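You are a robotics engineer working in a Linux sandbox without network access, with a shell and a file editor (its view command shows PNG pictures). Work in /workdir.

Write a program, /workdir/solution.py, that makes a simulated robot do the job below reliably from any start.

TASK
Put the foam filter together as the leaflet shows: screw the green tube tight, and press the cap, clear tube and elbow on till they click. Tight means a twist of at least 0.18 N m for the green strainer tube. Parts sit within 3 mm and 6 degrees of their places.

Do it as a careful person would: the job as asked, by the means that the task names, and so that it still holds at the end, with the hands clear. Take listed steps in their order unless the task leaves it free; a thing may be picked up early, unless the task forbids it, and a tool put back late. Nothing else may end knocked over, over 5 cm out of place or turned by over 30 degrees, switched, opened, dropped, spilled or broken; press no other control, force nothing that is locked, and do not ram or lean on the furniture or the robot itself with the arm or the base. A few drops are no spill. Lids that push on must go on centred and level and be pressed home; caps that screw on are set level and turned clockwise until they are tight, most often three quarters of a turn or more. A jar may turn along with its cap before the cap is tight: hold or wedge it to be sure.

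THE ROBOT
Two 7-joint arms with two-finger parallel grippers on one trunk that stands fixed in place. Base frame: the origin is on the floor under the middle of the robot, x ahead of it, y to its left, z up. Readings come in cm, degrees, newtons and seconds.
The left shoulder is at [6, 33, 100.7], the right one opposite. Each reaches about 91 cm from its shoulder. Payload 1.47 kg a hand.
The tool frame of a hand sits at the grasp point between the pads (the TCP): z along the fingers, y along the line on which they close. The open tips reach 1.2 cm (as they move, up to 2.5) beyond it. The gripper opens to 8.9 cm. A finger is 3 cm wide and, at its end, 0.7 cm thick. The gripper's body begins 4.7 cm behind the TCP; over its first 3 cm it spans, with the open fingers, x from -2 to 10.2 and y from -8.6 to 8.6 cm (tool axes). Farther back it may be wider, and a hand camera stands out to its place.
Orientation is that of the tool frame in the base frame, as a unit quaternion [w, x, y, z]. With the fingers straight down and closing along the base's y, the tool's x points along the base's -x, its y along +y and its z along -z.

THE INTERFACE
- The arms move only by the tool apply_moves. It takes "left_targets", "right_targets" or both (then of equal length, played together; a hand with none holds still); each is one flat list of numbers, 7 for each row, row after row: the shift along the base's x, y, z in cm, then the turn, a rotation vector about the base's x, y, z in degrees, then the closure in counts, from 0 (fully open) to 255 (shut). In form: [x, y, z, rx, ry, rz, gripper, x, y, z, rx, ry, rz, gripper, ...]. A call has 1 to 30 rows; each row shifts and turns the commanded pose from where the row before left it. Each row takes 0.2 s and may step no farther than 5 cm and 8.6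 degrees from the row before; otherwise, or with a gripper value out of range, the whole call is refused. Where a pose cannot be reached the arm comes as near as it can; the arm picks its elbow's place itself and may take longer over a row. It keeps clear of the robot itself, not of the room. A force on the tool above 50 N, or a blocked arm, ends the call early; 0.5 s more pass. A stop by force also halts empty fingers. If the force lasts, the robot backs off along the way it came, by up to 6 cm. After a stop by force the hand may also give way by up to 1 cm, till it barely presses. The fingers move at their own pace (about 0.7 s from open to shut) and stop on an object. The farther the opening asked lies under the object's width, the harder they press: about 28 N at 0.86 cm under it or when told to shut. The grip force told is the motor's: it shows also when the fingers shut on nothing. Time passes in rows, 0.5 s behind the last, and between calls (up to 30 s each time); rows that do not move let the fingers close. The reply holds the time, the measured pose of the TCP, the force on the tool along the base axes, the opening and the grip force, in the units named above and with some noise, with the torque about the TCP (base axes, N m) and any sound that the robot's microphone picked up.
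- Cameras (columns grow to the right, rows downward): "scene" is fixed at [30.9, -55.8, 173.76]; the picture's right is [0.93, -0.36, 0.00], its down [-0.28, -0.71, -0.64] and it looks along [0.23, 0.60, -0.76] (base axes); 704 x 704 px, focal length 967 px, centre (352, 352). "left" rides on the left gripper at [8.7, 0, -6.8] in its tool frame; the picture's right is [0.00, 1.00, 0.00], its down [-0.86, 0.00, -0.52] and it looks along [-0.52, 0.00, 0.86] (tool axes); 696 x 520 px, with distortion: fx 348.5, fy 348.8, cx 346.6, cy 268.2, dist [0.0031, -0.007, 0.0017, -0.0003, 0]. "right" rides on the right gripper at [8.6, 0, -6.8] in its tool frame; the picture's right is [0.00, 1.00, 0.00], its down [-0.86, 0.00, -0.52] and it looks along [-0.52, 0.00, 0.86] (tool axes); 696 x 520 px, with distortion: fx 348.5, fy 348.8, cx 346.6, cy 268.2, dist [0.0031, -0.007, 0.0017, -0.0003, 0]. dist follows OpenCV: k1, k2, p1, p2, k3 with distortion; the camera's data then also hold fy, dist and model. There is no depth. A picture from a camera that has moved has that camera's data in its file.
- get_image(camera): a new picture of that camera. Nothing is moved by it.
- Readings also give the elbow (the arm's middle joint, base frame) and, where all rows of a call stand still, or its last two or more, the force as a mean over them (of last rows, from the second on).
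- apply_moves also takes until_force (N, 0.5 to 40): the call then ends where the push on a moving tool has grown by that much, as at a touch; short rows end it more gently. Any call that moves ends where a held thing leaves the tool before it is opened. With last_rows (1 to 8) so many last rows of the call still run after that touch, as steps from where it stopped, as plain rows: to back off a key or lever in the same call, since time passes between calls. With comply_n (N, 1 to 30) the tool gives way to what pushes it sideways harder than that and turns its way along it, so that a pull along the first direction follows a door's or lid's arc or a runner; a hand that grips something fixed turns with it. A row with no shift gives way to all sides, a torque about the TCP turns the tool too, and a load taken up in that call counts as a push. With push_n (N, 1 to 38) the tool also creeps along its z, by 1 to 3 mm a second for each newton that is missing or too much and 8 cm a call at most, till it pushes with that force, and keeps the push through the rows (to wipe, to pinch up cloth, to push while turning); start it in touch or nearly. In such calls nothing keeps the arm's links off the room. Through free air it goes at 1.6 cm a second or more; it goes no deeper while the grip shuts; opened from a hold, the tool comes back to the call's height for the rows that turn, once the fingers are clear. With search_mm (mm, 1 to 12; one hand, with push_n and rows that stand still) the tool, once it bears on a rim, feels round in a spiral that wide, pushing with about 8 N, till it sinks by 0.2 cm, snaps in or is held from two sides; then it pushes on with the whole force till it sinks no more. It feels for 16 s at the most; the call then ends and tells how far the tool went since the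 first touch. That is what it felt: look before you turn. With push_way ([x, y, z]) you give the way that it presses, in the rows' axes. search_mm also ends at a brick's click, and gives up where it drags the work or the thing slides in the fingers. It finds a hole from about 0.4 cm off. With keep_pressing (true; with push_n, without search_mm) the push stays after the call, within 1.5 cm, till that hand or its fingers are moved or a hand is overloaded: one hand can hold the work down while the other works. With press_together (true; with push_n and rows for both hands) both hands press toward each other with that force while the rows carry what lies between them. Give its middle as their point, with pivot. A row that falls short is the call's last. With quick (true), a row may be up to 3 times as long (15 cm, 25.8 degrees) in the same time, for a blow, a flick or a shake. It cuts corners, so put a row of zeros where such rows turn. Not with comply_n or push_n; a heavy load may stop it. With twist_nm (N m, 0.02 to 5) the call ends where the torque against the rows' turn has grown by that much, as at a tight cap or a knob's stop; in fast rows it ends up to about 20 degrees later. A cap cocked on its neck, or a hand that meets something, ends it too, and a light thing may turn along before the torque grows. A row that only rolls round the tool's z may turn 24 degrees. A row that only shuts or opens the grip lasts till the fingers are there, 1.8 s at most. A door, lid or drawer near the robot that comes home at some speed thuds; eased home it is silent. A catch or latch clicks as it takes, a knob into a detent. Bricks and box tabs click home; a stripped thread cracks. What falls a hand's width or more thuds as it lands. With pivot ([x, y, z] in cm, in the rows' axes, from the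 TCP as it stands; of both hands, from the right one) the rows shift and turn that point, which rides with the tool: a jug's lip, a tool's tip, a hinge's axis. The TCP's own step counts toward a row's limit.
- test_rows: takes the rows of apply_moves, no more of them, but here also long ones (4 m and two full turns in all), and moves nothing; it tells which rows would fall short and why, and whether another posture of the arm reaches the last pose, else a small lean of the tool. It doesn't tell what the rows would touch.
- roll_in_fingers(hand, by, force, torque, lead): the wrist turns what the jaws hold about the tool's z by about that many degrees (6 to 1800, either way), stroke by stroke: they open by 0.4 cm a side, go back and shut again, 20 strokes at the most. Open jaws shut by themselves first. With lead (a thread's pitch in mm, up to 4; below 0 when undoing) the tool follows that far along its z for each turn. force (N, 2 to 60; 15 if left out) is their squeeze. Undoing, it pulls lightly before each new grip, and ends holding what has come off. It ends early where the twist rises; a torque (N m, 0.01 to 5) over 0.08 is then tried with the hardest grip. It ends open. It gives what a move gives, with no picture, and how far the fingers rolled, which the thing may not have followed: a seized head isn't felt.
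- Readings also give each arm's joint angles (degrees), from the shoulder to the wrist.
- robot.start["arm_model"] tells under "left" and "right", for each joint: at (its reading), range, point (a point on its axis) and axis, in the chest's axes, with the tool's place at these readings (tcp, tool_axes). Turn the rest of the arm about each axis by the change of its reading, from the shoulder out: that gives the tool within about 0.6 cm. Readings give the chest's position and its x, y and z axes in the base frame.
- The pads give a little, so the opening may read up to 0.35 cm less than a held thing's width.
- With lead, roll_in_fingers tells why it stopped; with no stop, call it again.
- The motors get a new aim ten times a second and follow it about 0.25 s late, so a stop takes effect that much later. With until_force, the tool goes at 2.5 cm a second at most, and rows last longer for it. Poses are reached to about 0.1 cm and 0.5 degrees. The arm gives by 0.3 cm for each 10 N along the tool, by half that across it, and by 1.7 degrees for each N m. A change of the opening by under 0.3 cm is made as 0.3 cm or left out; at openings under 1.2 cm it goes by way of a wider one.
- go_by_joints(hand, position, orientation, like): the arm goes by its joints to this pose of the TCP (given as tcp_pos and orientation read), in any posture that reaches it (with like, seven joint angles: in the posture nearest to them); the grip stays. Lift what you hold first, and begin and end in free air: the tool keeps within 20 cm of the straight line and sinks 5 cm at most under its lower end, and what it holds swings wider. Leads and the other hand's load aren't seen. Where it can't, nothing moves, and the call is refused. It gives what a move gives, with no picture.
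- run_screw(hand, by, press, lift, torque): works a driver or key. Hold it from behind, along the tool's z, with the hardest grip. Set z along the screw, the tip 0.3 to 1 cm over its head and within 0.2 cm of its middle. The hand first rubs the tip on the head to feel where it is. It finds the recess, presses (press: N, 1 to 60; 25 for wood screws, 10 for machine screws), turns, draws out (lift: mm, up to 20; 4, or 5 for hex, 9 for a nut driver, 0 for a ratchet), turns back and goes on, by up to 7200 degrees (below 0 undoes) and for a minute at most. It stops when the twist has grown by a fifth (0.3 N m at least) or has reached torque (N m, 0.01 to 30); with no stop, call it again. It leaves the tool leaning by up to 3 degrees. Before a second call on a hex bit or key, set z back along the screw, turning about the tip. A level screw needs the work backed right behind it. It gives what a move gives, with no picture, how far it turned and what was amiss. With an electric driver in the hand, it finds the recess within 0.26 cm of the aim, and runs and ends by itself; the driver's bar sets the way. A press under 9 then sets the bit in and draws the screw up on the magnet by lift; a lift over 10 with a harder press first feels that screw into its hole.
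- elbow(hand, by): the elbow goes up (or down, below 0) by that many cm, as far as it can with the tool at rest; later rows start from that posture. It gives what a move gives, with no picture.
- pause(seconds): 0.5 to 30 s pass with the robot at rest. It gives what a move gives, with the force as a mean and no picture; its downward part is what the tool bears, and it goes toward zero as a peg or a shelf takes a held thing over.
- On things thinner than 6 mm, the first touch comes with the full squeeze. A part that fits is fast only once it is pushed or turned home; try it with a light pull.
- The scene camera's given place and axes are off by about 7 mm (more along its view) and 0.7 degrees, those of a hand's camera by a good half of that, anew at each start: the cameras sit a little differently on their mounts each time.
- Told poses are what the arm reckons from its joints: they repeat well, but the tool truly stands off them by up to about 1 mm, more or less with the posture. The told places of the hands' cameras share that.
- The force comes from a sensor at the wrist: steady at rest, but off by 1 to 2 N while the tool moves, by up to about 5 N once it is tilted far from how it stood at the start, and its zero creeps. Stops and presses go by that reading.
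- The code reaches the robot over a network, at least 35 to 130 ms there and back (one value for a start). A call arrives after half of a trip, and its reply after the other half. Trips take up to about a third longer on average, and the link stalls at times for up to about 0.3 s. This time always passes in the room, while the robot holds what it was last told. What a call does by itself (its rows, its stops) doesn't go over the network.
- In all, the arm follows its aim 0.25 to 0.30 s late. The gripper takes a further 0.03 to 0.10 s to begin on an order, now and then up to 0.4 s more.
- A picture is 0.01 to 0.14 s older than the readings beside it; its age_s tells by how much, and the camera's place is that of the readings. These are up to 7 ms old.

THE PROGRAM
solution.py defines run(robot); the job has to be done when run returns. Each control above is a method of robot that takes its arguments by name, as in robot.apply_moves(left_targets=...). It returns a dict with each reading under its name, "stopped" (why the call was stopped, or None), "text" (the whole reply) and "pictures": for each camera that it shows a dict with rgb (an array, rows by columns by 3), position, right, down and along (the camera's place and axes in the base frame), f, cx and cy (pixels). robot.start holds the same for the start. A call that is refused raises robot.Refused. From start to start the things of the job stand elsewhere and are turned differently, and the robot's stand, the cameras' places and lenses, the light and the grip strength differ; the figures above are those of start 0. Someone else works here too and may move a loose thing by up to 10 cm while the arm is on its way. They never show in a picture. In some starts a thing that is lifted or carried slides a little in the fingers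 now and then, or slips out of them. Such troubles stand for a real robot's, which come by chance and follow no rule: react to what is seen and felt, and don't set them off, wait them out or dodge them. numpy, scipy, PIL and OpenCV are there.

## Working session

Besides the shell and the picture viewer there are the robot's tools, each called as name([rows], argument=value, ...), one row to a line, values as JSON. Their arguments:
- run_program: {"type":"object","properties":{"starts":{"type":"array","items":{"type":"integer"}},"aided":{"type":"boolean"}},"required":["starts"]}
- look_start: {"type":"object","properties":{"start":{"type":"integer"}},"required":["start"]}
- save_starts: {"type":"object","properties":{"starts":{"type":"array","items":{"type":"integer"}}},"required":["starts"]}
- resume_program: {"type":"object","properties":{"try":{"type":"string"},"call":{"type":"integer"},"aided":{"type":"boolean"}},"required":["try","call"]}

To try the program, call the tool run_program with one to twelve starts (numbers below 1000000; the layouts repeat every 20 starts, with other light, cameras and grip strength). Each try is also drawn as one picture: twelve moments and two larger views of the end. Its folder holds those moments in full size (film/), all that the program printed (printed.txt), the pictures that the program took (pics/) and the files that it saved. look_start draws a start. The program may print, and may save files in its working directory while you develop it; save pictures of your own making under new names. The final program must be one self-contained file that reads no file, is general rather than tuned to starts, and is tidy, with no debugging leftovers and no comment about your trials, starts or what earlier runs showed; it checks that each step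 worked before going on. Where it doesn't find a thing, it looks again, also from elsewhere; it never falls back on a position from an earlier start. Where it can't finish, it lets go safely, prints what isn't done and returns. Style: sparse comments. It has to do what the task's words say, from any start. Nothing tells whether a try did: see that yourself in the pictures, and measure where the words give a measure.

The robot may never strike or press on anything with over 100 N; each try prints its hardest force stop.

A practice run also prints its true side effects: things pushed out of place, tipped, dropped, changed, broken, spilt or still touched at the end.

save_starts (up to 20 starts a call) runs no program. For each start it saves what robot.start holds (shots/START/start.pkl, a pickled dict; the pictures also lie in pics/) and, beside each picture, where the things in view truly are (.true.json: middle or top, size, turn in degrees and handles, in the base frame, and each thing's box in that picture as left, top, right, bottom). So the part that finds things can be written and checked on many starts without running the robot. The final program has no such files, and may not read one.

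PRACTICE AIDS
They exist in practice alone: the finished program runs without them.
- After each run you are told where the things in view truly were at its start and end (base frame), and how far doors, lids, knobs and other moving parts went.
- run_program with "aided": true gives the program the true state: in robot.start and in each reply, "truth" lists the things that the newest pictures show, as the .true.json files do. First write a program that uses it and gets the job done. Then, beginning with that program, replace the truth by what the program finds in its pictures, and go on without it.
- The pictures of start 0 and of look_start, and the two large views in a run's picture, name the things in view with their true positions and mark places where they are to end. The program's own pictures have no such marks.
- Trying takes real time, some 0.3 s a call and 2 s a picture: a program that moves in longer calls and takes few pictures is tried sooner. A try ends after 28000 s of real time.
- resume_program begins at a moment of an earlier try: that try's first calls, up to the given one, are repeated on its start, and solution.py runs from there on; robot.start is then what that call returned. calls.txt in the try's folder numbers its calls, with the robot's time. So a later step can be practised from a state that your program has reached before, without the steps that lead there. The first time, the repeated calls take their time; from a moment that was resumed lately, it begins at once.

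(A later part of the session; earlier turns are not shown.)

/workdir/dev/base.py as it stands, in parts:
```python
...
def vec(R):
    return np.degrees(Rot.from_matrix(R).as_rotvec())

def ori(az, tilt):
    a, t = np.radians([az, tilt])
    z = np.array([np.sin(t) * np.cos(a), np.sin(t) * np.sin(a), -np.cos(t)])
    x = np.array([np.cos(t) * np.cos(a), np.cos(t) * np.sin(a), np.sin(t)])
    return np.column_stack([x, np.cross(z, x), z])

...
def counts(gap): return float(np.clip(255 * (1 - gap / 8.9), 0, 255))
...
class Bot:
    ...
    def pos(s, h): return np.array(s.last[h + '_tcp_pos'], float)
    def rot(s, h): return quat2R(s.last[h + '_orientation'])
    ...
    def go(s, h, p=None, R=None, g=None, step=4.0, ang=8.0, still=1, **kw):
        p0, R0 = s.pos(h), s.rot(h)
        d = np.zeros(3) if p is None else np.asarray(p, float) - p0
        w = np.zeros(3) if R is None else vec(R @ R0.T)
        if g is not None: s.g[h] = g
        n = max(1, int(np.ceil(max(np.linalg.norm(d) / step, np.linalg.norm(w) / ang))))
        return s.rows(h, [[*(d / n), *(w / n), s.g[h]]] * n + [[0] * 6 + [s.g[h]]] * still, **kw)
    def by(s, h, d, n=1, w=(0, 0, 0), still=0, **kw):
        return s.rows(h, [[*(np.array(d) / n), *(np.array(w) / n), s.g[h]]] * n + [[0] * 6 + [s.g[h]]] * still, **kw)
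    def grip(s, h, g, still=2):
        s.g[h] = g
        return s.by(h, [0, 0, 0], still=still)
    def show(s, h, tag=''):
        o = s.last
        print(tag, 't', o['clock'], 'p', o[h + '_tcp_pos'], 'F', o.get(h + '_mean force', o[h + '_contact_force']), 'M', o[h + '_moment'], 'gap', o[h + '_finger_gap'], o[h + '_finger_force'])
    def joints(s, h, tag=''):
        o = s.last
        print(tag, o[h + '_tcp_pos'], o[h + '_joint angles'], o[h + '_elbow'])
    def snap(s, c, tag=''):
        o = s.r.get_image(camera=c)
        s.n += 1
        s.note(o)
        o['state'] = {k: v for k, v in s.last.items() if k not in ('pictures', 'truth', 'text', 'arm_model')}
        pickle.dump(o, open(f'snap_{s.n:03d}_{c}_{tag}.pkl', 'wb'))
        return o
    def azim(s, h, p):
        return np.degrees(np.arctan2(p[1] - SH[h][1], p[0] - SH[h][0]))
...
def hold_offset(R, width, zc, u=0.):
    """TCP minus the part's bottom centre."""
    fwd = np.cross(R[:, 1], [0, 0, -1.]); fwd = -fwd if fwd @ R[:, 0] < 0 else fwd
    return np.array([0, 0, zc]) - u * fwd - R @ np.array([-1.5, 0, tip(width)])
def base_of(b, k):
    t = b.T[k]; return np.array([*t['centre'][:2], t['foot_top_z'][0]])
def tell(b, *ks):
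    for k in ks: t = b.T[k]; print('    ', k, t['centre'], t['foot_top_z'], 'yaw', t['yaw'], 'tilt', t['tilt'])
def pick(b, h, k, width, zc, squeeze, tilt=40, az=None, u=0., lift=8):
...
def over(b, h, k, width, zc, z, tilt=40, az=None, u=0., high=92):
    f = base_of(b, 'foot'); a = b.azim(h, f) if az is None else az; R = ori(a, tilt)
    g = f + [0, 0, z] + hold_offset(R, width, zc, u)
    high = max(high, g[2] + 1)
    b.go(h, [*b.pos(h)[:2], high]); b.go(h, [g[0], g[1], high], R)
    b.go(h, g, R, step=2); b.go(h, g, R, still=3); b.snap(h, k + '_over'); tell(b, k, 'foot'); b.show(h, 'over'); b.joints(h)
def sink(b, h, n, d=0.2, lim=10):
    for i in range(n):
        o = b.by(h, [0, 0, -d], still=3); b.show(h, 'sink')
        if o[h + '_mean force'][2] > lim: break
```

resume_program(try="004_start13", call=56, aided=true)

```text
start 13: the program ran to its end; ended at 228 s after 85 calls; force stops 0; side effects: filter core is still touched; picture: runs/005_start13/film.png
truly, at the start (base frame, cm): weighted filter foot middle [64.7, -1.7, 77.9], turned -117.0 degrees; ceramic bead cartridge middle [65.9, 28.4, 76.7], turned -84.0 degrees; coarse black foam ring middle [56.6, 17.0, 76.5], turned -84.0 degrees; medium blue foam ring middle [55.5, 27.4, 76.3], turned -84.0 degrees; fine yellow foam ring middle [66.9, 18.1, 76.2], turned -84.0 degrees; blue air stone middle [56.2, -25.2, 76.9], turned -87.0 degrees; green strainer tube middle [61.4, -19.5, 79.1], turned -87.0 degrees; black filter cap middle [49.9, -20.0, 76.6], turned -87.0 degrees; clear lift tube middle [61.9, -30.9, 78.4], turned -87.0 degrees; black outlet elbow middle [51.2, -31.4, 77.2], turned 3.0 degrees; foam tray middle [61.2, 22.7, 75.6], turned -84.0 degrees;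 fittings tray middle [55.7, -25.2, 75.7], turned -87.0 degrees
truly, at the end (base frame, cm): weighted filter foot middle [64.4, -2.2, 77.9], turned -165.0 degrees; ceramic bead cartridge middle [64.5, -2.3, 78.3], turned 151.0 degrees; coarse black foam ring middle [56.6, 17.0, 76.5], turned -84.0 degrees; medium blue foam ring middle [55.5, 27.4, 76.3], turned -84.0 degrees; fine yellow foam ring middle [66.9, 18.1, 76.2], turned -84.0 degrees; blue air stone middle [56.2, -25.2, 76.9], turned -87.0 degrees; green strainer tube middle [64.4, -2.2, 83.5], turned 60.0 degrees; black filter cap middle [49.9, -20.0, 76.6], turned -87.0 degrees; clear lift tube middle [61.9, -30.9, 78.4], turned -87.0 degrees; black outlet elbow middle [51.2, -31.4, 77.2], turned 3.0 degrees; foam tray middle [61.2, 22.7, 75.6], turned -84.0 degrees; foam filter leaflet middle [86.0, 10.5, 88.3], turned -90.0 degrees; fittings tray middle [55.7, -25.2, 75.7], turned -87.0 degrees; twisted tape scrap middle [71.5, 46.8, 75.3], turned -112.0 degrees; polythene bag pack middle [93.7, -19.7, 75.7], turned -91.0 degrees; polythene bag middle [95.6, -21.0, 77.8]
truly, parts that move: right near flap turns from 90 (shut) to 0 (open) degrees: 0.1 at the start, 0.1 to 0.1 on the way, 0.1 at the end; box near wall turns from 0 (shut) to 90 (open) degrees: -0 at the start, -0 to -0 on the way, -0 at the end; tare key slides from 0 (shut) to 2 (open) mm: -0 at the start, -0 to -0 on the way, -0 at the end; on/off key slides from 0 (shut) to 2 (open) mm: -0 at the start, -0 to -0 on the way, -0 at the end; tape roll turns from 0 (shut) to 360 (open) degrees: 0 at the start, 0 to 0 on the way, 0 at the end
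he tool; the commanded pose is now the measured one
  TEXT stopped in row 4 (right hand): the held thing left the tool; the commanded pose is now the measured one
 [64.77, -1.81, 82.52] [64.7, 42.1, -31.8, 109.0, 52.1, -1.5, -17.9] [18.29, -13.39, 119.5]
shut t 183.2 p [64.77, -1.79, 82.52] F [0.3, -0.98, 0.14] M [0.06, 0.06, 0.05] gap 3.71 27.4
turn 0.0 t 185.4 p [64.73, -1.74, 82.44] F [0.13, -0.13, 4.88] M [0.11, -0.01, 0.0] gap 3.71 27.0
  TEXT right hand out of reach, approached as far as the arm can: row 6 (row 6: the arm is stretched; short by 0.0 cm and 3.0 degrees)
turn 0.014 t 187.2 p [64.64, -1.52, 82.41] F [2.4, 2.5, 4.4] M [-0.01, -0.1, 0.02] gap 3.71 27.1
     green [64.6, -1.6, 83.5] [79.8, 87.2] yaw -27.0 tilt 0
     foot [64.6, -1.6, 77.9] [75.0, 80.8] yaw -126.0 tilt 0
 [64.64, -1.94, 82.53] [57.8, 39.1, -24.4, 111.2, 44.4, -5.4, -16.5] [19.69, -15.41, 120.41]
shut t 193.0 p [64.63, -1.95, 82.53] F [1.12, 0.91, 4.39] M [-0.15, -0.01, 0.03] gap 3.68 27.1
turn 0.012 t 195.2 p [64.47, -1.86, 82.45] F [-0.42, -0.94, 5.64] M [0.14, 0.06, 0.01] gap 3.68 27.0
turn 0.018 t 198.2 p [64.4, -1.47, 82.41] F [1.18, 2.95, 3.83] M [0.0, -0.11, 0.03] gap 3.68 27.5
     green [64.4, -1.5, 83.5] [79.8, 87.2] yaw -28.0 tilt 0
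     foot [64.4, -1.5, 77.9] [75.0, 80.8] yaw -132.0 tilt 0
 [64.44, -2.04, 82.51] [56.5, 38.2, -23.3, 112.4, 39.8, -6.1, -13.2] [19.81, -15.89, 120.81]
shut t 204.7 p [64.43, -2.04, 82.51] F [-0.02, 1.87, 5.37] M [0.04, 0.0, 0.0] gap 3.68 27.3
turn 0.068 t 207.3 p [64.32, -1.89, 82.46] F [-0.56, 0.19, 5.06] M [0.19, -0.05, 0.07] gap 3.68 27.0
turn 0.044 t 209.9 p [64.34, -1.47, 82.4] F [-0.09, 1.72, 4.12] M [0.0, -0.1, 0.05] gap 3.68 27.3
     green [64.3, -1.5, 83.5] [79.8, 87.2] yaw -29.0 tilt 0
     foot [64.3, -1.5, 77.9] [75.0, 80.8] yaw -158.0 tilt 0
 [64.45, -2.1, 82.52] [55.8, 37.9, -23.0, 113.0, 36.3, -6.7, -9.9] [20.01, -16.1, 120.9]
shut t 216.4 p [64.47, -2.1, 82.53] F [-1.77, 0.18, 6.08] M [0.04, 0.02, -0.01] gap 3.68 27.1
turn 0.014 t 218.6 p [64.29, -2.0, 82.44] F [-1.27, -1.78, 5.45] M [0.19, -0.05, 0.01] gap 3.68 26.6
turn 0.018 t 221.2 p [64.21, -1.44, 82.41] F [0.76, 1.91, 3.89] M [-0.07, -0.11, 0.03] gap 3.68 27.0
     green [64.2, -1.5, 83.5] [79.8, 87.2] yaw -29.0 tilt 0
     foot [64.2, -1.5, 77.9] [75.0, 80.8] yaw -173.0 tilt 0
 [64.45, -2.15, 82.52] [55.7, 37.7, -23.3, 113.6, 33.0, -6.9, -6.6] [19.97, -16.2, 120.9]
shut t 227.5 p [64.46, -2.16, 82.52] F [-0.12, 1.01, 5.84] M [-0.03, -0.02, 0.03] gap 3.68 27.4
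```

```bash
cd /workdir; head -c 5200 runs/005*/printed.txt | cut -c1-260
```

```text
turn 0.039 t 80.2 p [64.18, -1.5, 86.08] F [0.86, -0.14, 3.98] M [0.02, 0.0, 0.04] gap 2.37 27.6
     green [64.6, -1.7, 83.7] [80.0, 87.4] yaw -118.0 tilt 0
     foot [64.6, -1.7, 77.9] [75.0, 80.8] yaw -117.0 tilt 0
 [64.56, -2.34, 85.88] [-13.6, 39.2, 41.5, 104.3, 22.0, 22.2, -76.7] [27.82, -34.7, 120.89]
shut t 86.8 p [64.57, -2.29, 85.9] F [0.51, 0.08, 0.11] M [-0.01, 0.04, 0.03] gap 2.37 22.2
turn 0.051 t 89.0 p [64.23, -1.98, 85.86] F [0.33, -0.03, 3.97] M [-0.14, -0.04, 0.05] gap 2.37 23.1
turn 0.08 t 91.2 p [64.19, -1.55, 85.81] F [-0.89, 0.31, 4.85] M [-0.05, 0.11, 0.08] gap 2.37 22.7
     green [64.7, -1.8, 83.7] [80.0, 87.4] yaw 152.0 tilt 0
     foot [64.7, -1.8, 77.9] [75.0, 80.8] yaw -118.0 tilt 0
 [64.49, -2.29, 85.44] [-13.8, 39.7, 41.9, 104.7, 21.7, 21.2, -76.8] [27.89, -34.8, 120.69]
shut t 97.6 p [64.51, -2.31, 85.44] F [0.31, -0.23, 0.98] M [0.0, 0.04, 0.04] gap 2.37 27.8
turn 0.085 t 99.8 p [64.17, -1.95, 85.43] F [-0.34, -1.11, 4.24] M [0.0, 0.14, 0.08] gap 2.37 27.7
turn 0.025 t 102.0 p [64.13, -1.52, 85.39] F [-1.82, -0.28, 4.58] M [0.02, 0.18, 0.02] gap 2.37 28.0
     green [64.6, -1.7, 83.7] [80.0, 87.4] yaw 61.0 tilt 0
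     foot [64.6, -1.7, 77.9] [75.0, 80.8] yaw -119.0 tilt 0
 [64.56, -2.22, 85.03] [-13.1, 40.1, 41.2, 104.3, 22.0, 21.3, -77.2] [28.1, -34.59, 120.49]
shut t 108.3 p [64.57, -2.22, 85.04] F [0.77, -0.15, 0.24] M [0.02, 0.01, 0.04] gap 2.37 22.5
turn 0.044 t 110.5 p [64.25, -1.98, 85.05] F [0.97, -0.31, 4.16] M [-0.01, 0.07, 0.04] gap 2.37 23.1
turn 0.067 t 112.7 p [64.18, -1.58, 84.96] F [-2.18, -0.81, 5.22] M [-0.01, 0.07, 0.06] gap 2.37 22.4
     green [64.6, -1.8, 83.6] [79.9, 87.3] yaw -29.0 tilt 0
     foot [64.6, -1.8, 77.9] [75.0, 80.8] yaw -119.0 tilt 0
 [64.58, -2.23, 84.69] [-12.3, 40.2, 40.4, 104.3, 23.3, 21.0, -78.1] [28.19, -34.43, 120.49]
shut t 119.5 p [64.57, -2.18, 84.61] F [0.26, 0.04, 0.13] M [-0.05, 0.01, 0.05] gap 2.37 27.4
turn 0.033 t 121.7 p [64.37, -1.99, 84.57] F [0.25, -0.79, 4.34] M [-0.09, 0.15, 0.03] gap 2.37 27.2
turn 0.012 t 123.9 p [64.31, -1.66, 84.51] F [-0.25, -0.37, 5.37] M [-0.1, 0.17, 0.01] gap 2.37 27.4
     green [64.6, -1.8, 83.6] [79.9, 87.3] yaw -119.0 tilt 0
     foot [64.6, -1.8, 77.9] [75.0, 80.8] yaw -120.0 tilt 0
 [64.55, -2.09, 84.14] [-11.8, 40.7, 40.0, 104.3, 23.6, 20.3, -78.5] [28.41, -34.2, 120.3]
shut t 130.2 p [64.57, -2.11, 84.14] F [0.71, 0.02, 0.25] M [0.0, -0.01, 0.06] gap 2.37 22.4
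turn 0.044 t 132.4 p [64.38, -1.89, 84.12] F [-0.25, -1.22, 4.33] M [-0.09, 0.15, 0.04] gap 2.37 22.1
turn 0.043 t 134.6 p [64.34, -1.61, 84.06] F [-0.05, -0.7, 5.11] M [-0.07, 0.14, 0.04] gap 2.37 22.5
     green [64.6, -1.7, 83.5] [79.8, 87.2] yaw 151.0 tilt 0
     foot [64.6, -1.7, 77.9] [75.0, 80.8] yaw -120.0 tilt 0
 [64.57, -1.98, 83.7] [-10.4, 40.7, 38.5, 104.0, 26.5, 20.2, -80.8] [28.5, -33.81, 120.21]
shut t 140.8 p [64.57, -1.96, 83.71] F [0.03, 0.13, 0.21] M [-0.03, 0.02, 0.01] gap 2.37 22.9
turn 0.042 t 143.0 p [64.5, -1.86, 83.69] F [-0.18, -0.99, 4.32] M [-0.03, 0.16, 0.04] gap 2.37 23.1
turn 0.021 t 145.2 p [64.46, -1.66, 83.65] F [-0.15, -0.26, 4.18] M [0.18, 0.02, 0.02] gap 2.37 22.8
     green [64.6, -1.8, 83.5] [79.8, 87.2] yaw 66.0 tilt 0
     foot [64.6, -1.8, 77.9] [75.0, 80.8] yaw -121.0 tilt 0
 [64.66, -1.9, 83.48] [-9.9, 41.1, 38.2, 103.7, 26.6, 19.9, -81.1] [28.61, -33.7, 120.11]
shut t 151.6 p [64.77, -1.87, 83.6] F [0.22, 0.07, 4.6] M [0.0, 0.23, 0.06] gap 2.37 27.1
turn 0.032 t 153.8 p [64.62, -1.89, 83.6] F [0.46, -0.84, 4.04] M [0.04, 0.0, 0.03] gap 2.32 27.2
turn 0.02 t 156.5 p [64.52, -1.8, 83.53] F [-0.5, -0.4, 5.17] M [0.22, -0.02, 0.02] gap 2.32 27.2
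     green [64.5, -1.9, 83.5] [79.8, 87.2] yaw 60.0 tilt 0
     foot [64.5, -1.9, 77.9] [75.0, 80.8] yaw -123.0 tilt 0
 [64.69, -1.8, 83.45] [-8.5, 40.7, 36.7, 103.2, 28.4, 20.6, -82.4] [28.49, -33.19, 120.19]
shut t 163.0 p [64.75, -1.79, 83.6] F [-1.74, -0.74, 5.37] M [0.03, 0.02, 0.01] gap 2.37 27.6
turn -0.0 t 165.6 p [64.76, -1.83, 83.58] F [-0.13, -0.39, 4.74] M [0.11, 0.12, 0.0] gap 2.37 27.4
turn 0.025 t 168.0 p [64.67, -1.91, 83.53] F [2.34, -0.06, 4.51] M [-0.03, 0.13, 0.02] gap 2.37 27.0
     green [64.5, -1.9, 83.5] [79.8, 87.2] yaw 55.0 tilt 0
     foot [64.5, -1.9, 77.9] [75.0, 80.8] yaw -124.0 tilt 0
 [64.74, -1.65, 83.21] [-7.2, 40.7, 35.4, 102.8, 30.2, 20.7, -83.4] [28.51, -32.79, 120.11]
shut t 174.3 p [64.74, -1.65, 83.21] F [-1.55, 0.34, 2.68] M [-0.02, 0.06, 0.06] gap 3.55 26.6
turn 0.05 t 176.6 p [64.91, -1.79, 83.2] F [-0.07, 0.0, 5.01] M [0.02, 0.09, 0.05] gap 3.55 26.9
turn 0.05 t 178.8 p [64.89, -1.97, 83.16] F [0.47, -0.75, 4.9] M [0.15, -0.03, 0.05] gap 3.52 26.3
     green [64.6, -1.9, 83.5] [79.8, 87.2] yaw 42.0 tilt 0
     foot [64.6, -1.9, 77.9] [75.0, 80.8] yaw -122.0 tilt 0
  STOP stopped in row 4 (right hand): the held thing left the tool; the commanded pose is now the measured one
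  TEXT stopped in row 4 (right hand): the held thing left the tool; the commanded pose is now the measured one
 [64.77, -1.81, 82.52] [64.7, 42.1, -31.8, 109.0, 52.1, -1.5, -17.9] [18.29, -13.39, 119.5]
shut t 183.2 p [64.77, -1.79, 82.52] F [0.3, -0.98, 0.14] M [0.06, 0.06, 0.05] gap 3.71 27.4
turn 0.0 t 185.4 p [64.73, -1.74, 8
```

```bash
cd /workdir; cat >> dev/base.py <<'EOF'

def give(R, F):
    """Aim offset that makes the hand push with F."""
    return R @ (np.array([0.015, 0.015, 0.03]) * (R.T @ np.asarray(F, float)))
class Aim:
    def __init__(s, b, h): s.b, s.h = b, h; s.sync()
    def sync(s): s.p, s.R = s.b.pos(s.h), s.b.rot(s.h)
    def path(s, poses, still=2, **kw):
        rows = []
        for p, R, g in poses:
            rows.append([*(p - s.p), *vec(R @ s.R.T), g]); s.p, s.R = np.array(p), R; s.b.g[s.h] = g
        rows += [[0] * 6 + [g]] * still
        o = s.b.rows(s.h, rows, **kw)
        if 'now the measured' in o['text'] or 'out of reach' in o['text']: s.sync()
        return o
def twist(b, h, axis, n=1):
    v = []
    for i in range(n):
        if i: b.last = b.r.pause(seconds=0.5)
        o = b.last; F = np.array(o.get(h + '_mean force', o[h + '_contact_force'])); M = np.array(o[h + '_moment']); r = np.array([*(b.pos(h)[:2] - axis[:2]), 0]) / 100
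        v.append(round(float(M[2] + np.cross(r, F)[2]), 3))
    return v
EOF
cat dev/base.py > solution.py; cat >> solution.py <<'EOF'

def run(robot):
    b = Bot(robot)
    h = 'right'
    b.last = robot.pause(seconds=0.5); b.g[h] = counts(1.5)
    b.snap(h, 'start')
    b.grip(h, counts(3.4), 2)
    A = Aim(b, h)
    base = np.array([64.7, -1.7, 80.03]); a0 = b.azim(h, base)
    def pose(a, F, g):
        R = ori(a, 40); return base + hold_offset(R, 2.4, 3.2) + give(R, [0, 0, -F]), R, g
    op, sh = counts(3.4), counts(1.3)
    a = a0
    for s in range(14):
        A.path([pose(x, 0, op) for x in np.linspace(a, a0 + 50, 13)[1:]] + [pose(a0 + 50, 0, op), pose(a0 + 50, 0, sh)], still=1); b.show(h, 'shut')
        F = 15
        A.path([pose(a0 + 50, F, sh)], still=3); b.show(h, f'press {twist(b, h, base)}')
        P = []
        for x in np.linspace(a0 + 50, a0 - 50, 13)[1:]:
            base[2] -= 0.15 / 360 * 100 / 12; P.append(pose(x, F, sh))
        o = A.path(P, still=3, twist_nm=0.15); b.show(h, f'turn {twist(b, h, base)}')
        if s % 3 == 2 or o['stopped']: b.snap(h, 'turned'); tell(b, 'green', 'foot')
        if o['stopped']: break
        a = a0 - 50
        A.path([pose(a, 0, sh), pose(a, 0, sh), pose(a, 0, op)], still=0)
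    print(twist(b, h, base, 5)); b.show(h)
    print(b.last['text'])
EOF
```

```text
(no output)
```

resume_program(try="004_start13", call=56, aided=true)

```text
start 13: the program ran to its end; ended at 210 s after 58 calls; force stops 0; side effects: filter core is still touched; picture: runs/006_start13/film.png
truly, at the start (base frame, cm): weighted filter foot middle [64.7, -1.7, 77.9], turned -117.0 degrees; ceramic bead cartridge middle [65.9, 28.4, 76.7], turned -84.0 degrees; coarse black foam ring middle [56.6, 17.0, 76.5], turned -84.0 degrees; medium blue foam ring middle [55.5, 27.4, 76.3], turned -84.0 degrees; fine yellow foam ring middle [66.9, 18.1, 76.2], turned -84.0 degrees; blue air stone middle [56.2, -25.2, 76.9], turned -87.0 degrees; green strainer tube middle [61.4, -19.5, 79.1], turned -87.0 degrees; black filter cap middle [49.9, -20.0, 76.6], turned -87.0 degrees; clear lift tube middle [61.9, -30.9, 78.4], turned -87.0 degrees; black outlet elbow middle [51.2, -31.4, 77.2], turned 3.0 degrees; foam tray middle [61.2, 22.7, 75.6], turned -84.0 degrees; fittings tray middle [55.7, -25.2, 75.7], turned -87.0 degrees
truly, at the end (base frame, cm): weighted filter foot middle [64.6, -1.4, 77.9], turned -152.0 degrees; ceramic bead cartridge middle [64.7, -1.4, 78.3], turned -145.0 degrees; coarse black foam ring middle [56.6, 17.0, 76.5], turned -84.0 degrees; medium blue foam ring middle [55.5, 27.4, 76.3], turned -84.0 degrees; fine yellow foam ring middle [66.9, 18.1, 76.2], turned -84.0 degrees; blue air stone middle [56.2, -25.2, 76.9], turned -87.0 degrees; green strainer tube middle [64.6, -1.4, 83.3], turned -114.0 degrees; black filter cap middle [49.9, -20.0, 76.6], turned -87.0 degrees; clear lift tube middle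 [61.9, -30.9, 78.4], turned -87.0 degrees; black outlet elbow middle [51.2, -31.4, 77.2], turned 3.0 degrees; foam tray middle [61.2, 22.7, 75.6], turned -84.0 degrees; foam filter leaflet middle [86.0, 10.5, 88.3], turned -90.0 degrees; fittings tray middle [55.7, -25.2, 75.7], turned -87.0 degrees; twisted tape scrap middle [71.5, 46.8, 75.3], turned -112.0 degrees; polythene bag middle [95.4, -21.4, 78.2]; polythene bag middle [95.6, -21.0, 77.8]
7 28.2
press [0.069] t 170.7 p [64.63, -2.09, 85.7] F [-3.14, -2.08, 6.41] M [-0.1, 0.16, 0.08] gap 2.37 28.0
turn [0.02] t 174.3 p [64.46, -1.48, 85.65] F [-0.18, 0.29, 4.08] M [0.15, 0.05, 0.02] gap 2.37 28.3
     green [64.8, -1.7, 83.4] [79.7, 87.1] yaw 106.0 tilt 0
     foot [64.8, -1.7, 77.9] [75.0, 80.8] yaw -127.0 tilt 0
shut t 180.1 p [64.6, -2.16, 85.72] F [0.39, 0.11, 0.12] M [-0.01, 0.05, 0.08] gap 2.4 28.6
press [0.039] t 181.5 p [64.67, -2.1, 85.7] F [-2.85, -2.08, 5.88] M [-0.1, 0.15, 0.05] gap 2.4 27.7
turn [0.018] t 185.1 p [64.45, -1.51, 85.66] F [0.22, 0.45, 3.78] M [0.17, 0.0, 0.02] gap 2.4 27.8
shut t 191.3 p [64.63, -2.14, 85.73] F [0.5, -0.09, -0.07] M [0.02, 0.04, 0.03] gap 2.4 27.3
press [0.081] t 192.7 p [64.72, -2.08, 85.73] F [-2.27, -2.17, 5.82] M [-0.02, 0.18, 0.09] gap 2.4 28.2
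turn [0.11] t 196.7 p [64.47, -1.57, 85.61] F [0.33, -0.25, 3.93] M [-0.04, 0.05, 0.11] gap 2.4 27.6
shut t 202.3 p [64.62, -2.16, 85.69] F [0.98, -0.49, 0.26] M [0.01, 0.02, 0.05] gap 2.37 27.8
press [0.055] t 203.7 p [64.73, -2.05, 85.67] F [-1.35, -2.43, 4.57] M [-0.07, 0.12, 0.06] gap 2.37 27.7
  STOP stopped in row 4 (right hand): the torque grew by the amount asked; the commanded pose is now the measured one
  TEXT stopped in row 4 (right hand): the torque grew by the amount asked; the commanded pose is now the measured one
turn [-0.02] t 205.4 p [64.44, -1.79, 85.65] F [-0.1, -0.2, 1.2] M [0.03, -0.01, -0.02] gap 2.37 28.5
     green [64.6, -1.4, 83.3] [79.6, 87.0] yaw -114.0 tilt 0
     foot [64.6, -1.4, 77.9] [75.0, 80.8] yaw -152.0 tilt 0
[-0.02, 0.039, 0.067, 0.037, 0.047]
 t 210.0 p [64.47, -1.8, 85.65] F [-0.98, 0.85, 0.21] M [-0.03, 0.05, 0.05] gap 2.37 27.5
clock: 210.0
left_tcp_pos: [54.97, 25.11, 91.98]
left_orientation: [0.143, 0.851, -0.313, 0.398]
left_contact_force: [0.1, 0.2, -0.2]
left_mean force: [0.17, 0.29, -0.15]
left_moment: [-0.03, 0.01, -0.02]
left_finger_gap: 7.52
left_finger_force: 0.1
left_joint angles: [-92.9, 36.3, 95.3, 151.3, 7.6, -5.6, -57.3]
left_elbow: [10.41, 50.21, 124.59]
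right_tcp_pos: [64.47, -1.8, 85.65]
right_orientation: [-0.159, 0.828, 0.445, 0.303]
right_contact_force: [-1.0, 0.7, 0.1]
right_mean force: [-0.98, 0.85, 0.21]
right_moment: [-0.03, 0.05, 0.05]
right_finger_gap: 2.37
right_finger_force: 27.5
right_joint angles: [28.9, 29.8, -2.0, 105.8, 68.2, 20.3, -89.6]
right_elbow: [22.81, -23.9, 123.51]
chest position: [0.01, -0.01, 100.69]
chest axes: [[1.0, 0.0, 0.0], [0.0, 1.0, 0.0], [0.0, 0.0, 1.0]]
```

```bash
cd /workdir; head -c 2500 runs/006*/printed.txt | cut -c1-260; tail -1 runs/006*/calls.txt
```

```text
shut t 84.5 p [64.59, -2.16, 85.69] F [1.13, 0.17, 0.12] M [0.0, -0.03, 0.02] gap 2.37 27.7
press [0.037] t 85.8 p [64.6, -2.15, 85.69] F [-1.43, -3.09, 6.69] M [-0.02, 0.1, 0.04] gap 2.37 27.9
turn [0.028] t 89.5 p [64.33, -1.51, 85.64] F [-0.02, 0.43, 4.73] M [0.05, 0.17, 0.03] gap 2.37 27.5
shut t 95.0 p [64.63, -2.14, 85.69] F [0.71, 0.12, -0.26] M [0.06, -0.02, 0.02] gap 2.4 27.6
press [0.038] t 96.4 p [64.63, -2.13, 85.69] F [-0.92, -2.87, 4.55] M [0.02, 0.09, 0.04] gap 2.4 28.0
turn [0.051] t 100.0 p [64.35, -1.57, 85.6] F [0.27, -0.34, 4.17] M [-0.06, 0.02, 0.05] gap 2.4 27.8
shut t 105.6 p [64.57, -2.16, 85.65] F [0.45, -0.24, 0.11] M [-0.04, 0.02, 0.07] gap 2.37 28.2
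press [0.077] t 107.0 p [64.6, -2.11, 85.65] F [-1.44, -2.96, 4.83] M [-0.05, 0.14, 0.08] gap 2.37 27.8
turn [0.041] t 110.6 p [64.34, -1.51, 85.55] F [0.22, -0.29, 3.02] M [0.01, 0.09, 0.04] gap 2.37 27.8
     green [64.7, -1.7, 83.6] [79.9, 87.3] yaw -13.0 tilt 0
     foot [64.7, -1.7, 77.9] [75.0, 80.8] yaw -119.0 tilt 0
shut t 116.3 p [64.57, -2.18, 85.72] F [-0.03, 0.14, 0.17] M [-0.06, 0.02, 0.06] gap 2.4 28.1
press [0.049] t 117.7 p [64.61, -2.13, 85.72] F [-2.96, -1.95, 6.01] M [-0.1, 0.15, 0.06] gap 2.4 28.0
turn [0.058] t 121.3 p [64.4, -1.47, 85.65] F [1.31, -0.29, 3.62] M [0.0, 0.07, 0.06] gap 2.4 27.5
shut t 126.8 p [64.6, -2.18, 85.71] F [1.18, -0.27, 0.31] M [-0.03, 0.08, 0.09] gap 2.37 27.4
press [0.108] t 128.2 p [64.62, -2.14, 85.71] F [-0.99, -3.56, 6.14] M [-0.09, 0.21, 0.11] gap 2.37 27.9
turn [0.025] t 131.8 p [64.28, -1.33, 85.64] F [0.14, 1.12, 4.71] M [0.17, 0.05, 0.03] gap 2.37 27.7
shut t 137.3 p [64.59, -2.17, 85.71] F [0.23, 0.08, 0.49] M [-0.02, 0.02, 0.05] gap 2.4 28.2
press [0.051] t 138.7 p [64.62, -2.14, 85.71] F [-2.42, -2.49, 6.78] M [-0.05, 0.14, 0.06] gap 2.4 27.7
turn [0.019] t 142.4 p [64.38, -1.51, 85.63] F [0.26, 0.31, 4.51] M [-0.03, 0.06, 0.02] gap 2.4 28.2
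     green [64.8, -1.7, 83.5] [79.8, 87.2] yaw 47.0 tilt 0
     foot [64.8, -1.7, 77.9] [75.0, 80.8] yaw -123.0 tilt 0
shut t 148.0 p [64.62, -2.21, 85.7] F [0.07, 0.11, 0.7] M [-0.02, -0.06, 0.04] gap 2.37 27.9
press [0.031] t 149.4 p [64.68, -2.14, 85.71] F [-2.14, -3.05, 6.55] M [-0.03, 0.03, 0.04] gap 2.37 27.6
turn [0.03] t 153.1 p [64.42, -1.51, 85.63] F [-0.27, 0.09, 4.63] M [-0.01, 0.07, 0.03] gap 2.37 28.3
shut t 158.6 p [64.62, -2.16, 85.72] F [0.47, 0.0, 0.29] M [-0.04, -0.01, 0.04] gap 2.4 27.8
press [0.052] t 160.1 p [64.65, -2.13, 85.72] F [-2.26, -2.83, 6.43] M [-0.08, 0.1
114 210.0 s pause
```

```bash
cd /workdir; cat dev/base.py > solution.py; cat >> solution.py <<'EOF'

def run(robot):
    b = Bot(robot)
    h = 'right'
    b.last = robot.pause(seconds=0.5); b.g[h] = counts(1.5)
    b.snap(h, 'start')
    op, sh = counts(3.4), counts(1.3)
    b.grip(h, op, 2)
    A = Aim(b, h)
    base = np.array([64.6, -1.4, 79.6]); a0 = b.azim(h, base)
    def pose(a, d, g, f=0):
        R = ori(a, 40); return base + hold_offset(R, 2.4, 3.2) + [f*np.cos(np.radians(a)), f*np.sin(np.radians(a)), -d], R, g
    a = a0 + 25
    A.path([pose(x, 0, op) for x in np.linspace(a0 + 15, a, 3)[1:]] + [pose(a, 0, op), pose(a, 0, sh)], still=2); b.show(h, 'shut')
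    def loc(): 
        R = ori(a, 0); return (R.T @ np.array(b.last[h + '_mean force'])).round(1) * [1, -1, -1], (R.T @ (b.pos(h) - pose(a, 0, 0)[0])).round(2) * [1, -1, -1]
    for d in (0.1, 0.2, 0.4, 0.6, 0.8, 1.0, 1.2, 1.4):
        A.path([pose(a, d, sh)], still=3); print('down', d, *loc())
        if b.last[h + '_mean force'][2] > 24: break
    for i in range(2): b.last = robot.pause(seconds=1); print('wait', *loc())
    for f in (0.1, 0.2, 0.0, -0.1, -0.2, 0):
        A.path([pose(a, d, sh, f)], still=3); print('fwd', f, *loc())
    for i in range(24):
        a -= 2
        A.path([pose(a, d, sh)], still=3); print('tw', round(a - a0, 1), round(np.degrees(np.arctan2(b.rot(h)[1, 0], b.rot(h)[0, 0])) - a0, 1), twist(b, h, base, 3), *loc())
        if i % 4 == 3: b.snap(h); tell(b, 'green', 'foot')
EOF
```

```text
(no output)
```

resume_program(try="006_start13", call=114, aided=true)

```text
start 13: the program ran to its end; ended at 326 s after 98 calls; force stops 0; side effects: filter core is still touched; picture: runs/007_start13/film.png
truly, at the start (base frame, cm): weighted filter foot middle [64.7, -1.7, 77.9], turned -117.0 degrees; ceramic bead cartridge middle [65.9, 28.4, 76.7], turned -84.0 degrees; coarse black foam ring middle [56.6, 17.0, 76.5], turned -84.0 degrees; medium blue foam ring middle [55.5, 27.4, 76.3], turned -84.0 degrees; fine yellow foam ring middle [66.9, 18.1, 76.2], turned -84.0 degrees; blue air stone middle [56.2, -25.2, 76.9], turned -87.0 degrees; green strainer tube middle [61.4, -19.5, 79.1], turned -87.0 degrees; black filter cap middle [49.9, -20.0, 76.6], turned -87.0 degrees; clear lift tube middle [61.9, -30.9, 78.4], turned -87.0 degrees; black outlet elbow middle [51.2, -31.4, 77.2], turned 3.0 degrees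; foam tray middle [61.2, 22.7, 75.6], turned -84.0 degrees; fittings tray middle [55.7, -25.2, 75.7], turned -87.0 degrees
truly, at the end (base frame, cm): weighted filter foot middle [65.0, -1.1, 77.9], turned -173.0 degrees; ceramic bead cartridge middle [65.0, -1.2, 78.3], turned -166.0 degrees; coarse black foam ring middle [56.6, 17.0, 76.5], turned -84.0 degrees; medium blue foam ring middle [55.5, 27.4, 76.3], turned -84.0 degrees; fine yellow foam ring middle [66.9, 18.1, 76.2], turned -84.0 degrees; blue air stone middle [56.2, -25.2, 76.9], turned -87.0 degrees; green strainer tube middle [65.0, -1.1, 83.3], turned -138.0 degrees; black filter cap middle [49.9, -20.0, 76.6], turned -87.0 degrees; clear lift tube middle [61.9, -30.9, 78.4], turned -87.0 degrees; black outlet elbow middle [51.2, -31.4, 77.2], turned 3.0 degrees; foam tray middle [61.2, 22.7, 75.6], turned -84.0 degrees; foam filter leaflet middle [86.0, 10.5, 88.3], turned -90.0 degrees; fittings tray middle [55.7, -25.2, 75.7], turned -87.0 degrees; twisted tape scrap middle [71.5, 46.8, 75.3], turned -112.0 degrees; tape dispenser middle [86.9, 39.1, 77.7], turned -79.0 degrees; polythene bag middle [95.4, -21.4, 78.2]
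 -0.8 15.4] [ 0.26 -0.12  0.01]
fwd 0 [-0.8  0.1 16.4] [ 0.28 -0.12  0.01]
tw 23.0 23.8 [0.3, 0.24, 0.22] [-0.5 -0.1 16.2] [ 0.29 -0.1  -0.  ]
tw 21.0 22.3 [0.327, 0.277, 0.247] [-1.4  1.  16.6] [ 0.3  -0.09 -0.  ]
tw 19.0 20.1 [0.328, 0.269, 0.18] [-0.9 -0.3 16.3] [ 0.34 -0.08 -0.02]
tw 17.0 18.3 [0.32, 0.27, 0.26] [-0.2 -0.3 16.2] [ 0.37 -0.04 -0.03]
     green [64.9, -1.0, 83.3] [79.6, 87.0] yaw -119.0 tilt 0
     foot [64.9, -1.0, 77.9] [75.0, 80.8] yaw -154.0 tilt 0
tw 15.0 16.3 [0.351, 0.251, 0.191] [ 1.  -0.6 16. ] [ 0.35 -0.05 -0.04]
tw 13.0 13.8 [0.4, 0.251, 0.221] [ 1.6 -0.4 16. ] [ 0.37 -0.05 -0.05]
tw 11.0 12.2 [0.371, 0.291, 0.281] [ 0.4 -1.  15.3] [ 0.34 -0.04 -0.05]
tw 9.0 9.9 [0.381, 0.331, 0.301] [ 0.7 -0.7 15.3] [ 0.35 -0.01 -0.06]
     green [64.9, -1.1, 83.3] [79.6, 87.0] yaw -125.0 tilt 0
     foot [64.9, -1.1, 77.9] [75.0, 80.8] yaw -161.0 tilt 0
tw 7.0 7.8 [0.28, 0.2, 0.23] [ 1.   0.5 15.1] [ 0.38  0.   -0.07]
tw 5.0 5.7 [0.26, 0.23, 0.21] [-0.8  0.5 15.4] [ 0.37  0.01 -0.08]
tw 3.0 3.9 [0.281, 0.17, 0.16] [-1.1  0.4 15.4] [ 0.35  0.03 -0.08]
tw 1.0 1.7 [0.33, 0.27, 0.21] [-0.4  0.1 15.2] [ 0.37  0.02 -0.09]
     green [65.0, -1.1, 83.3] [79.6, 87.0] yaw -132.0 tilt 0
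     foot [65.0, -1.1, 77.9] [75.0, 80.8] yaw -167.0 tilt 0
tw -1.0 0.1 [0.27, 0.18, 0.23] [ 1.4 -0.2 14.7] [ 0.34  0.05 -0.1 ]
tw -3.0 -2.4 [0.279, 0.279, 0.199] [ 0.7  0.4 14.9] [ 0.35  0.06 -0.11]
tw -5.0 -4.4 [0.34, 0.269, 0.259] [ 0.2  0.7 15.2] [ 0.33  0.07 -0.12]
tw -7.0 -6.6 [0.319, 0.258, 0.208] [ 0.3  0.9 15.6] [ 0.31  0.11 -0.15]
     green [64.9, -1.1, 83.3] [79.6, 87.0] yaw -135.0 tilt 0
     foot [64.9, -1.1, 77.9] [75.0, 80.8] yaw -171.0 tilt 0
tw -9.0 -8.2 [0.269, 0.268, 0.208] [ 0.5  1.  15.6] [ 0.29  0.12 -0.16]
tw -11.0 -10.5 [0.268, 0.258, 0.188] [ 0.4  1.1 15.8] [ 0.28  0.14 -0.18]
tw -13.0 -12.6 [0.228, 0.16, 0.14] [-0.5  0.7 15.2] [ 0.28  0.16 -0.19]
tw -15.0 -14.2 [0.316, 0.196, 0.216] [ 1.1  1.2 14.9] [ 0.27  0.18 -0.21]
     green [65.0, -1.1, 83.3] [79.6, 87.0] yaw -136.0 tilt 0
     foot [65.0, -1.1, 77.9] [75.0, 80.8] yaw -171.0 tilt 0
tw -17.0 -16.4 [0.261, 0.21, 0.16] [-0.6  0.5 15.6] [ 0.25  0.19 -0.23]
tw -19.0 -18.7 [0.249, 0.229, 0.179] [-0.6  1.  15.7] [ 0.25  0.21 -0.26]
tw -21.0 -20.7 [0.259, 0.21, 0.15] [-0.7  0.9 15.5] [ 0.23  0.22 -0.28]
tw -23.0 -22.6 [0.255, 0.225, 0.185] [ 0.9  1.5 14.9] [ 0.23  0.22 -0.29]
     green [65.0, -1.1, 83.3] [79.6, 87.0] yaw -138.0 tilt 0
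     foot [65.0, -1.1, 77.9] [75.0, 80.8] yaw -173.0 tilt 0
```

```bash
cd /workdir; head -c 2300 runs/007*/printed.txt | cut -c1-260; tail -1 runs/007*/calls.txt
```

```text
shut t 215.3 p [64.34, -1.85, 85.68] F [0.46, 0.0, 0.34] M [-0.1, 0.04, 0.01] gap 2.37 27.6
down 0.1 [-1.5 -0.3  2.3] [-0.02 -0.05  0.01]
down 0.2 [-0.8 -0.2  3.8] [-0.02 -0.05  0.01]
down 0.4 [-2.   0.5  6.5] [-0.02 -0.05  0.01]
down 0.6 [-3.3  1.2  9.1] [-0.01 -0.06  0.01]
down 0.8 [-4.4  1.8 11.8] [-0.01 -0.06  0.01]
down 1.0 [-5.7  2.5 14.4] [-0.01 -0.07 -0.  ]
down 1.2 [-6.6  2.9 16.8] [ 0.02 -0.05  0.01]
down 1.4 [-7.7  3.4 19.4] [ 0.06 -0.07  0.01]
wait [-7.3  3.3 19.3] [ 0.1  -0.08  0.01]
wait [-6.9  3.1 19.1] [ 0.11 -0.08  0.01]
fwd 0.1 [-7.3  2.6 19. ] [ 0.13 -0.08  0.01]
fwd 0.2 [-5.5  2.1 18.4] [ 0.29 -0.12  0.01]
fwd 0.0 [-0.7  0.3 16.8] [ 0.28 -0.12  0.01]
fwd -0.1 [ 1.4 -0.3 16.1] [ 0.28 -0.12  0.01]
fwd -0.2 [ 3.4 -0.8 15.4] [ 0.26 -0.12  0.01]
fwd 0 [-0.8  0.1 16.4] [ 0.28 -0.12  0.01]
tw 23.0 23.8 [0.3, 0.24, 0.22] [-0.5 -0.1 16.2] [ 0.29 -0.1  -0.  ]
tw 21.0 22.3 [0.327, 0.277, 0.247] [-1.4  1.  16.6] [ 0.3  -0.09 -0.  ]
tw 19.0 20.1 [0.328, 0.269, 0.18] [-0.9 -0.3 16.3] [ 0.34 -0.08 -0.02]
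tw 17.0 18.3 [0.32, 0.27, 0.26] [-0.2 -0.3 16.2] [ 0.37 -0.04 -0.03]
     green [64.9, -1.0, 83.3] [79.6, 87.0] yaw -119.0 tilt 0
     foot [64.9, -1.0, 77.9] [75.0, 80.8] yaw -154.0 tilt 0
tw 15.0 16.3 [0.351, 0.251, 0.191] [ 1.  -0.6 16. ] [ 0.35 -0.05 -0.04]
tw 13.0 13.8 [0.4, 0.251, 0.221] [ 1.6 -0.4 16. ] [ 0.37 -0.05 -0.05]
tw 11.0 12.2 [0.371, 0.291, 0.281] [ 0.4 -1.  15.3] [ 0.34 -0.04 -0.05]
tw 9.0 9.9 [0.381, 0.331, 0.301] [ 0.7 -0.7 15.3] [ 0.35 -0.01 -0.06]
     green [64.9, -1.1, 83.3] [79.6, 87.0] yaw -125.0 tilt 0
     foot [64.9, -1.1, 77.9] [75.0, 80.8] yaw -161.0 tilt 0
tw 7.0 7.8 [0.28, 0.2, 0.23] [ 1.   0.5 15.1] [ 0.38  0.   -0.07]
tw 5.0 5.7 [0.26, 0.23, 0.21] [-0.8  0.5 15.4] [ 0.37  0.01 -0.08]
tw 3.0 3.9 [0.281, 0.17, 0.16] [-1.1  0.4 15.4] [ 0.35  0.03 -0.08]
tw 1.0 1.7 [0.33, 0.27, 0.21] [-0.4  0.1 15.2] [ 0.37  0.02 -0.09]
     green [65.0, -1.1, 83.3] [79.6, 87.0] yaw -132.0 tilt 0
     foot [65.0, -1.1, 77.9] [75.0, 80.8] yaw -167.0 tilt 0
tw -1.0 0.1 [0.27, 0.18, 0.23] [ 1.4 -0.2 14.7] [ 0.34  0.05 -0.1 ]
tw -3.0 -2.4 [0.279, 0.279, 0.199] [ 0.7  0.4 14.9] [ 0.35  0.06 -0.11]
tw -5.0 -4.4 [0.34, 0.269, 0.259] [ 0.2  0.7 15.2] [ 0.33  0.07 -0.12]
tw -7.0 -6.6 [0.319, 0.258, 0.208] [ 0.3  0.9 15.6] [ 0.31  0.11 -0.15]
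     gre
212 326.3 s get_image
```

```bash
cd /workdir; cat dev/base.py > solution.py; cat >> solution.py <<'EOF'

def run(robot):
    b = Bot(robot)
    h = 'right'
    b.last = robot.pause(seconds=0.5); b.g[h] = counts(1.5)
    b.grip(h, counts(4), 2); b.by(h, [0, 0, 8], 3, still=1); b.snap(h); b.go(h, [55, -28, 95], ori(0, 40))
    h = 'left'
    b.snap(h)
    z = 5.4
    for k, t, sq in (('blk', 2.2, 0.3), ('blu', 1.8, 0.5), ('yel', 1.6, 0.8)):
        pick(b, h, k, 5.6, 0.3, sq)
        over(b, h, k, 5.6, 0.3, 12.4)
        b.by(h, [0, 0, -1.2], 3, still=3); b.show(h, 'in')
        b.by(h, [0, 0, -(12.4 - 1.2 - z - 0.6)], 8, still=3, until_force=6); b.show(h, 'down')
        sink(b, h, 5, 0.3, 3)
        b.grip(h, counts(7)); b.by(h, [0, 0, 9], 3, still=1); b.snap(h, 'done'); tell(b, k, 'foot')
        z += t
    b.go(h, [55, 25, 95], ori(-40, 50))
    h = 'right'
    b.snap(h)
    pick(b, h, 'stone', 1.4, 1.5, 0.3)
    over(b, h, 'stone', 1.4, 1.5, 12.4)
    sink(b, h, 3, 0.5, 3)
    b.grip(h, counts(3)); b.by(h, [0, 0, 4], 3, still=1); b.snap(h, 'done'); tell(b, 'stone', 'foot')
    def press(k):
        A = Aim(b, h); R = A.R; fw = np.array([R[0, 0], R[1, 0], 0]); fw /= np.linalg.norm(fw)
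        for i in range(16):
            F = np.array(b.last[h + '_mean force'])
            d = np.array([0, 0, -0.3]) + np.array([F[0], F[1], 0]) * (abs(F[:2]).max() > 1) / 30 - 0.03 * fw * (F[2] > 2)
            o = A.path([(A.p + d, R, b.g[h])], still=3); b.show(h, f'press {A.p.round(2)}')
            if 'click' in o['text'] or o[h + '_mean force'][2] > 34: break
        b.joints(h); print(o['text'].split('chest axes')[1], [k for k in o if 'left' not in k and 'right' not in k])
        b.go(h, b.pos(h) * 2 - A.p, still=2); b.show(h, 'eased')
        b.grip(h, counts(b.last[h + '_finger_gap'] + 1.5)); b.by(h, [0, 0, 5], 3, still=1); b.snap(h, 'done'); tell(b, k, 'foot')
    b.go(h, [55, -28, 95], ori(0, 40)); b.snap(h)
    pick(b, h, 'cap', 4.6, 0.3, 0.9)
    over(b, h, 'cap', 4.6, 0.3, 12.4)
    press('cap')
    zc = b.T['cap']['foot_top_z'][1] - 75
    b.go(h, [55, -28, 97], ori(0, 40)); b.snap(h)
    pick(b, h, 'clear', 1.8, 1.8, 0.9)
    over(b, h, 'clear', 1.8, 1.8, zc + 0.4)
    press('clear')
    zc = b.T['clear']['foot_top_z'][1] - 75
    b.go(h, [55, -28, 102], ori(0, 40)); b.snap(h)
    pick(b, h, 'elb', 2.4, 0.3, 0.9, az=3)
    over(b, h, 'elb', 2.4, 0.3, zc + 0.4)
    press('elb')
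    b.go(h, [55, -28, 102], ori(0, 40)); b.snap('left'); b.snap('scene'); tell(b, *b.T)
EOF
sed -i "s/    t = b.T\[k\]; return np.array(\[\*t\['centre'\]\[:2\], t\['foot_top_z'\]\[0\]\])/    t = b.T[k]; y = np.radians(t['yaw']); e = 0.7 * (k == 'elb'); return np.array([t['centre'][0] - e * np.cos(y), t['centre'][1] - e * np.sin(y), t['foot_top_z'][0]])/" solution.py dev/base.py; grep -n "k == 'elb'" solution.py | cut -c1-80
```

```text
93:    t = b.T[k]; y = np.radians(t['yaw']); e = 0.7 * (k == 'elb'); return np.a
```

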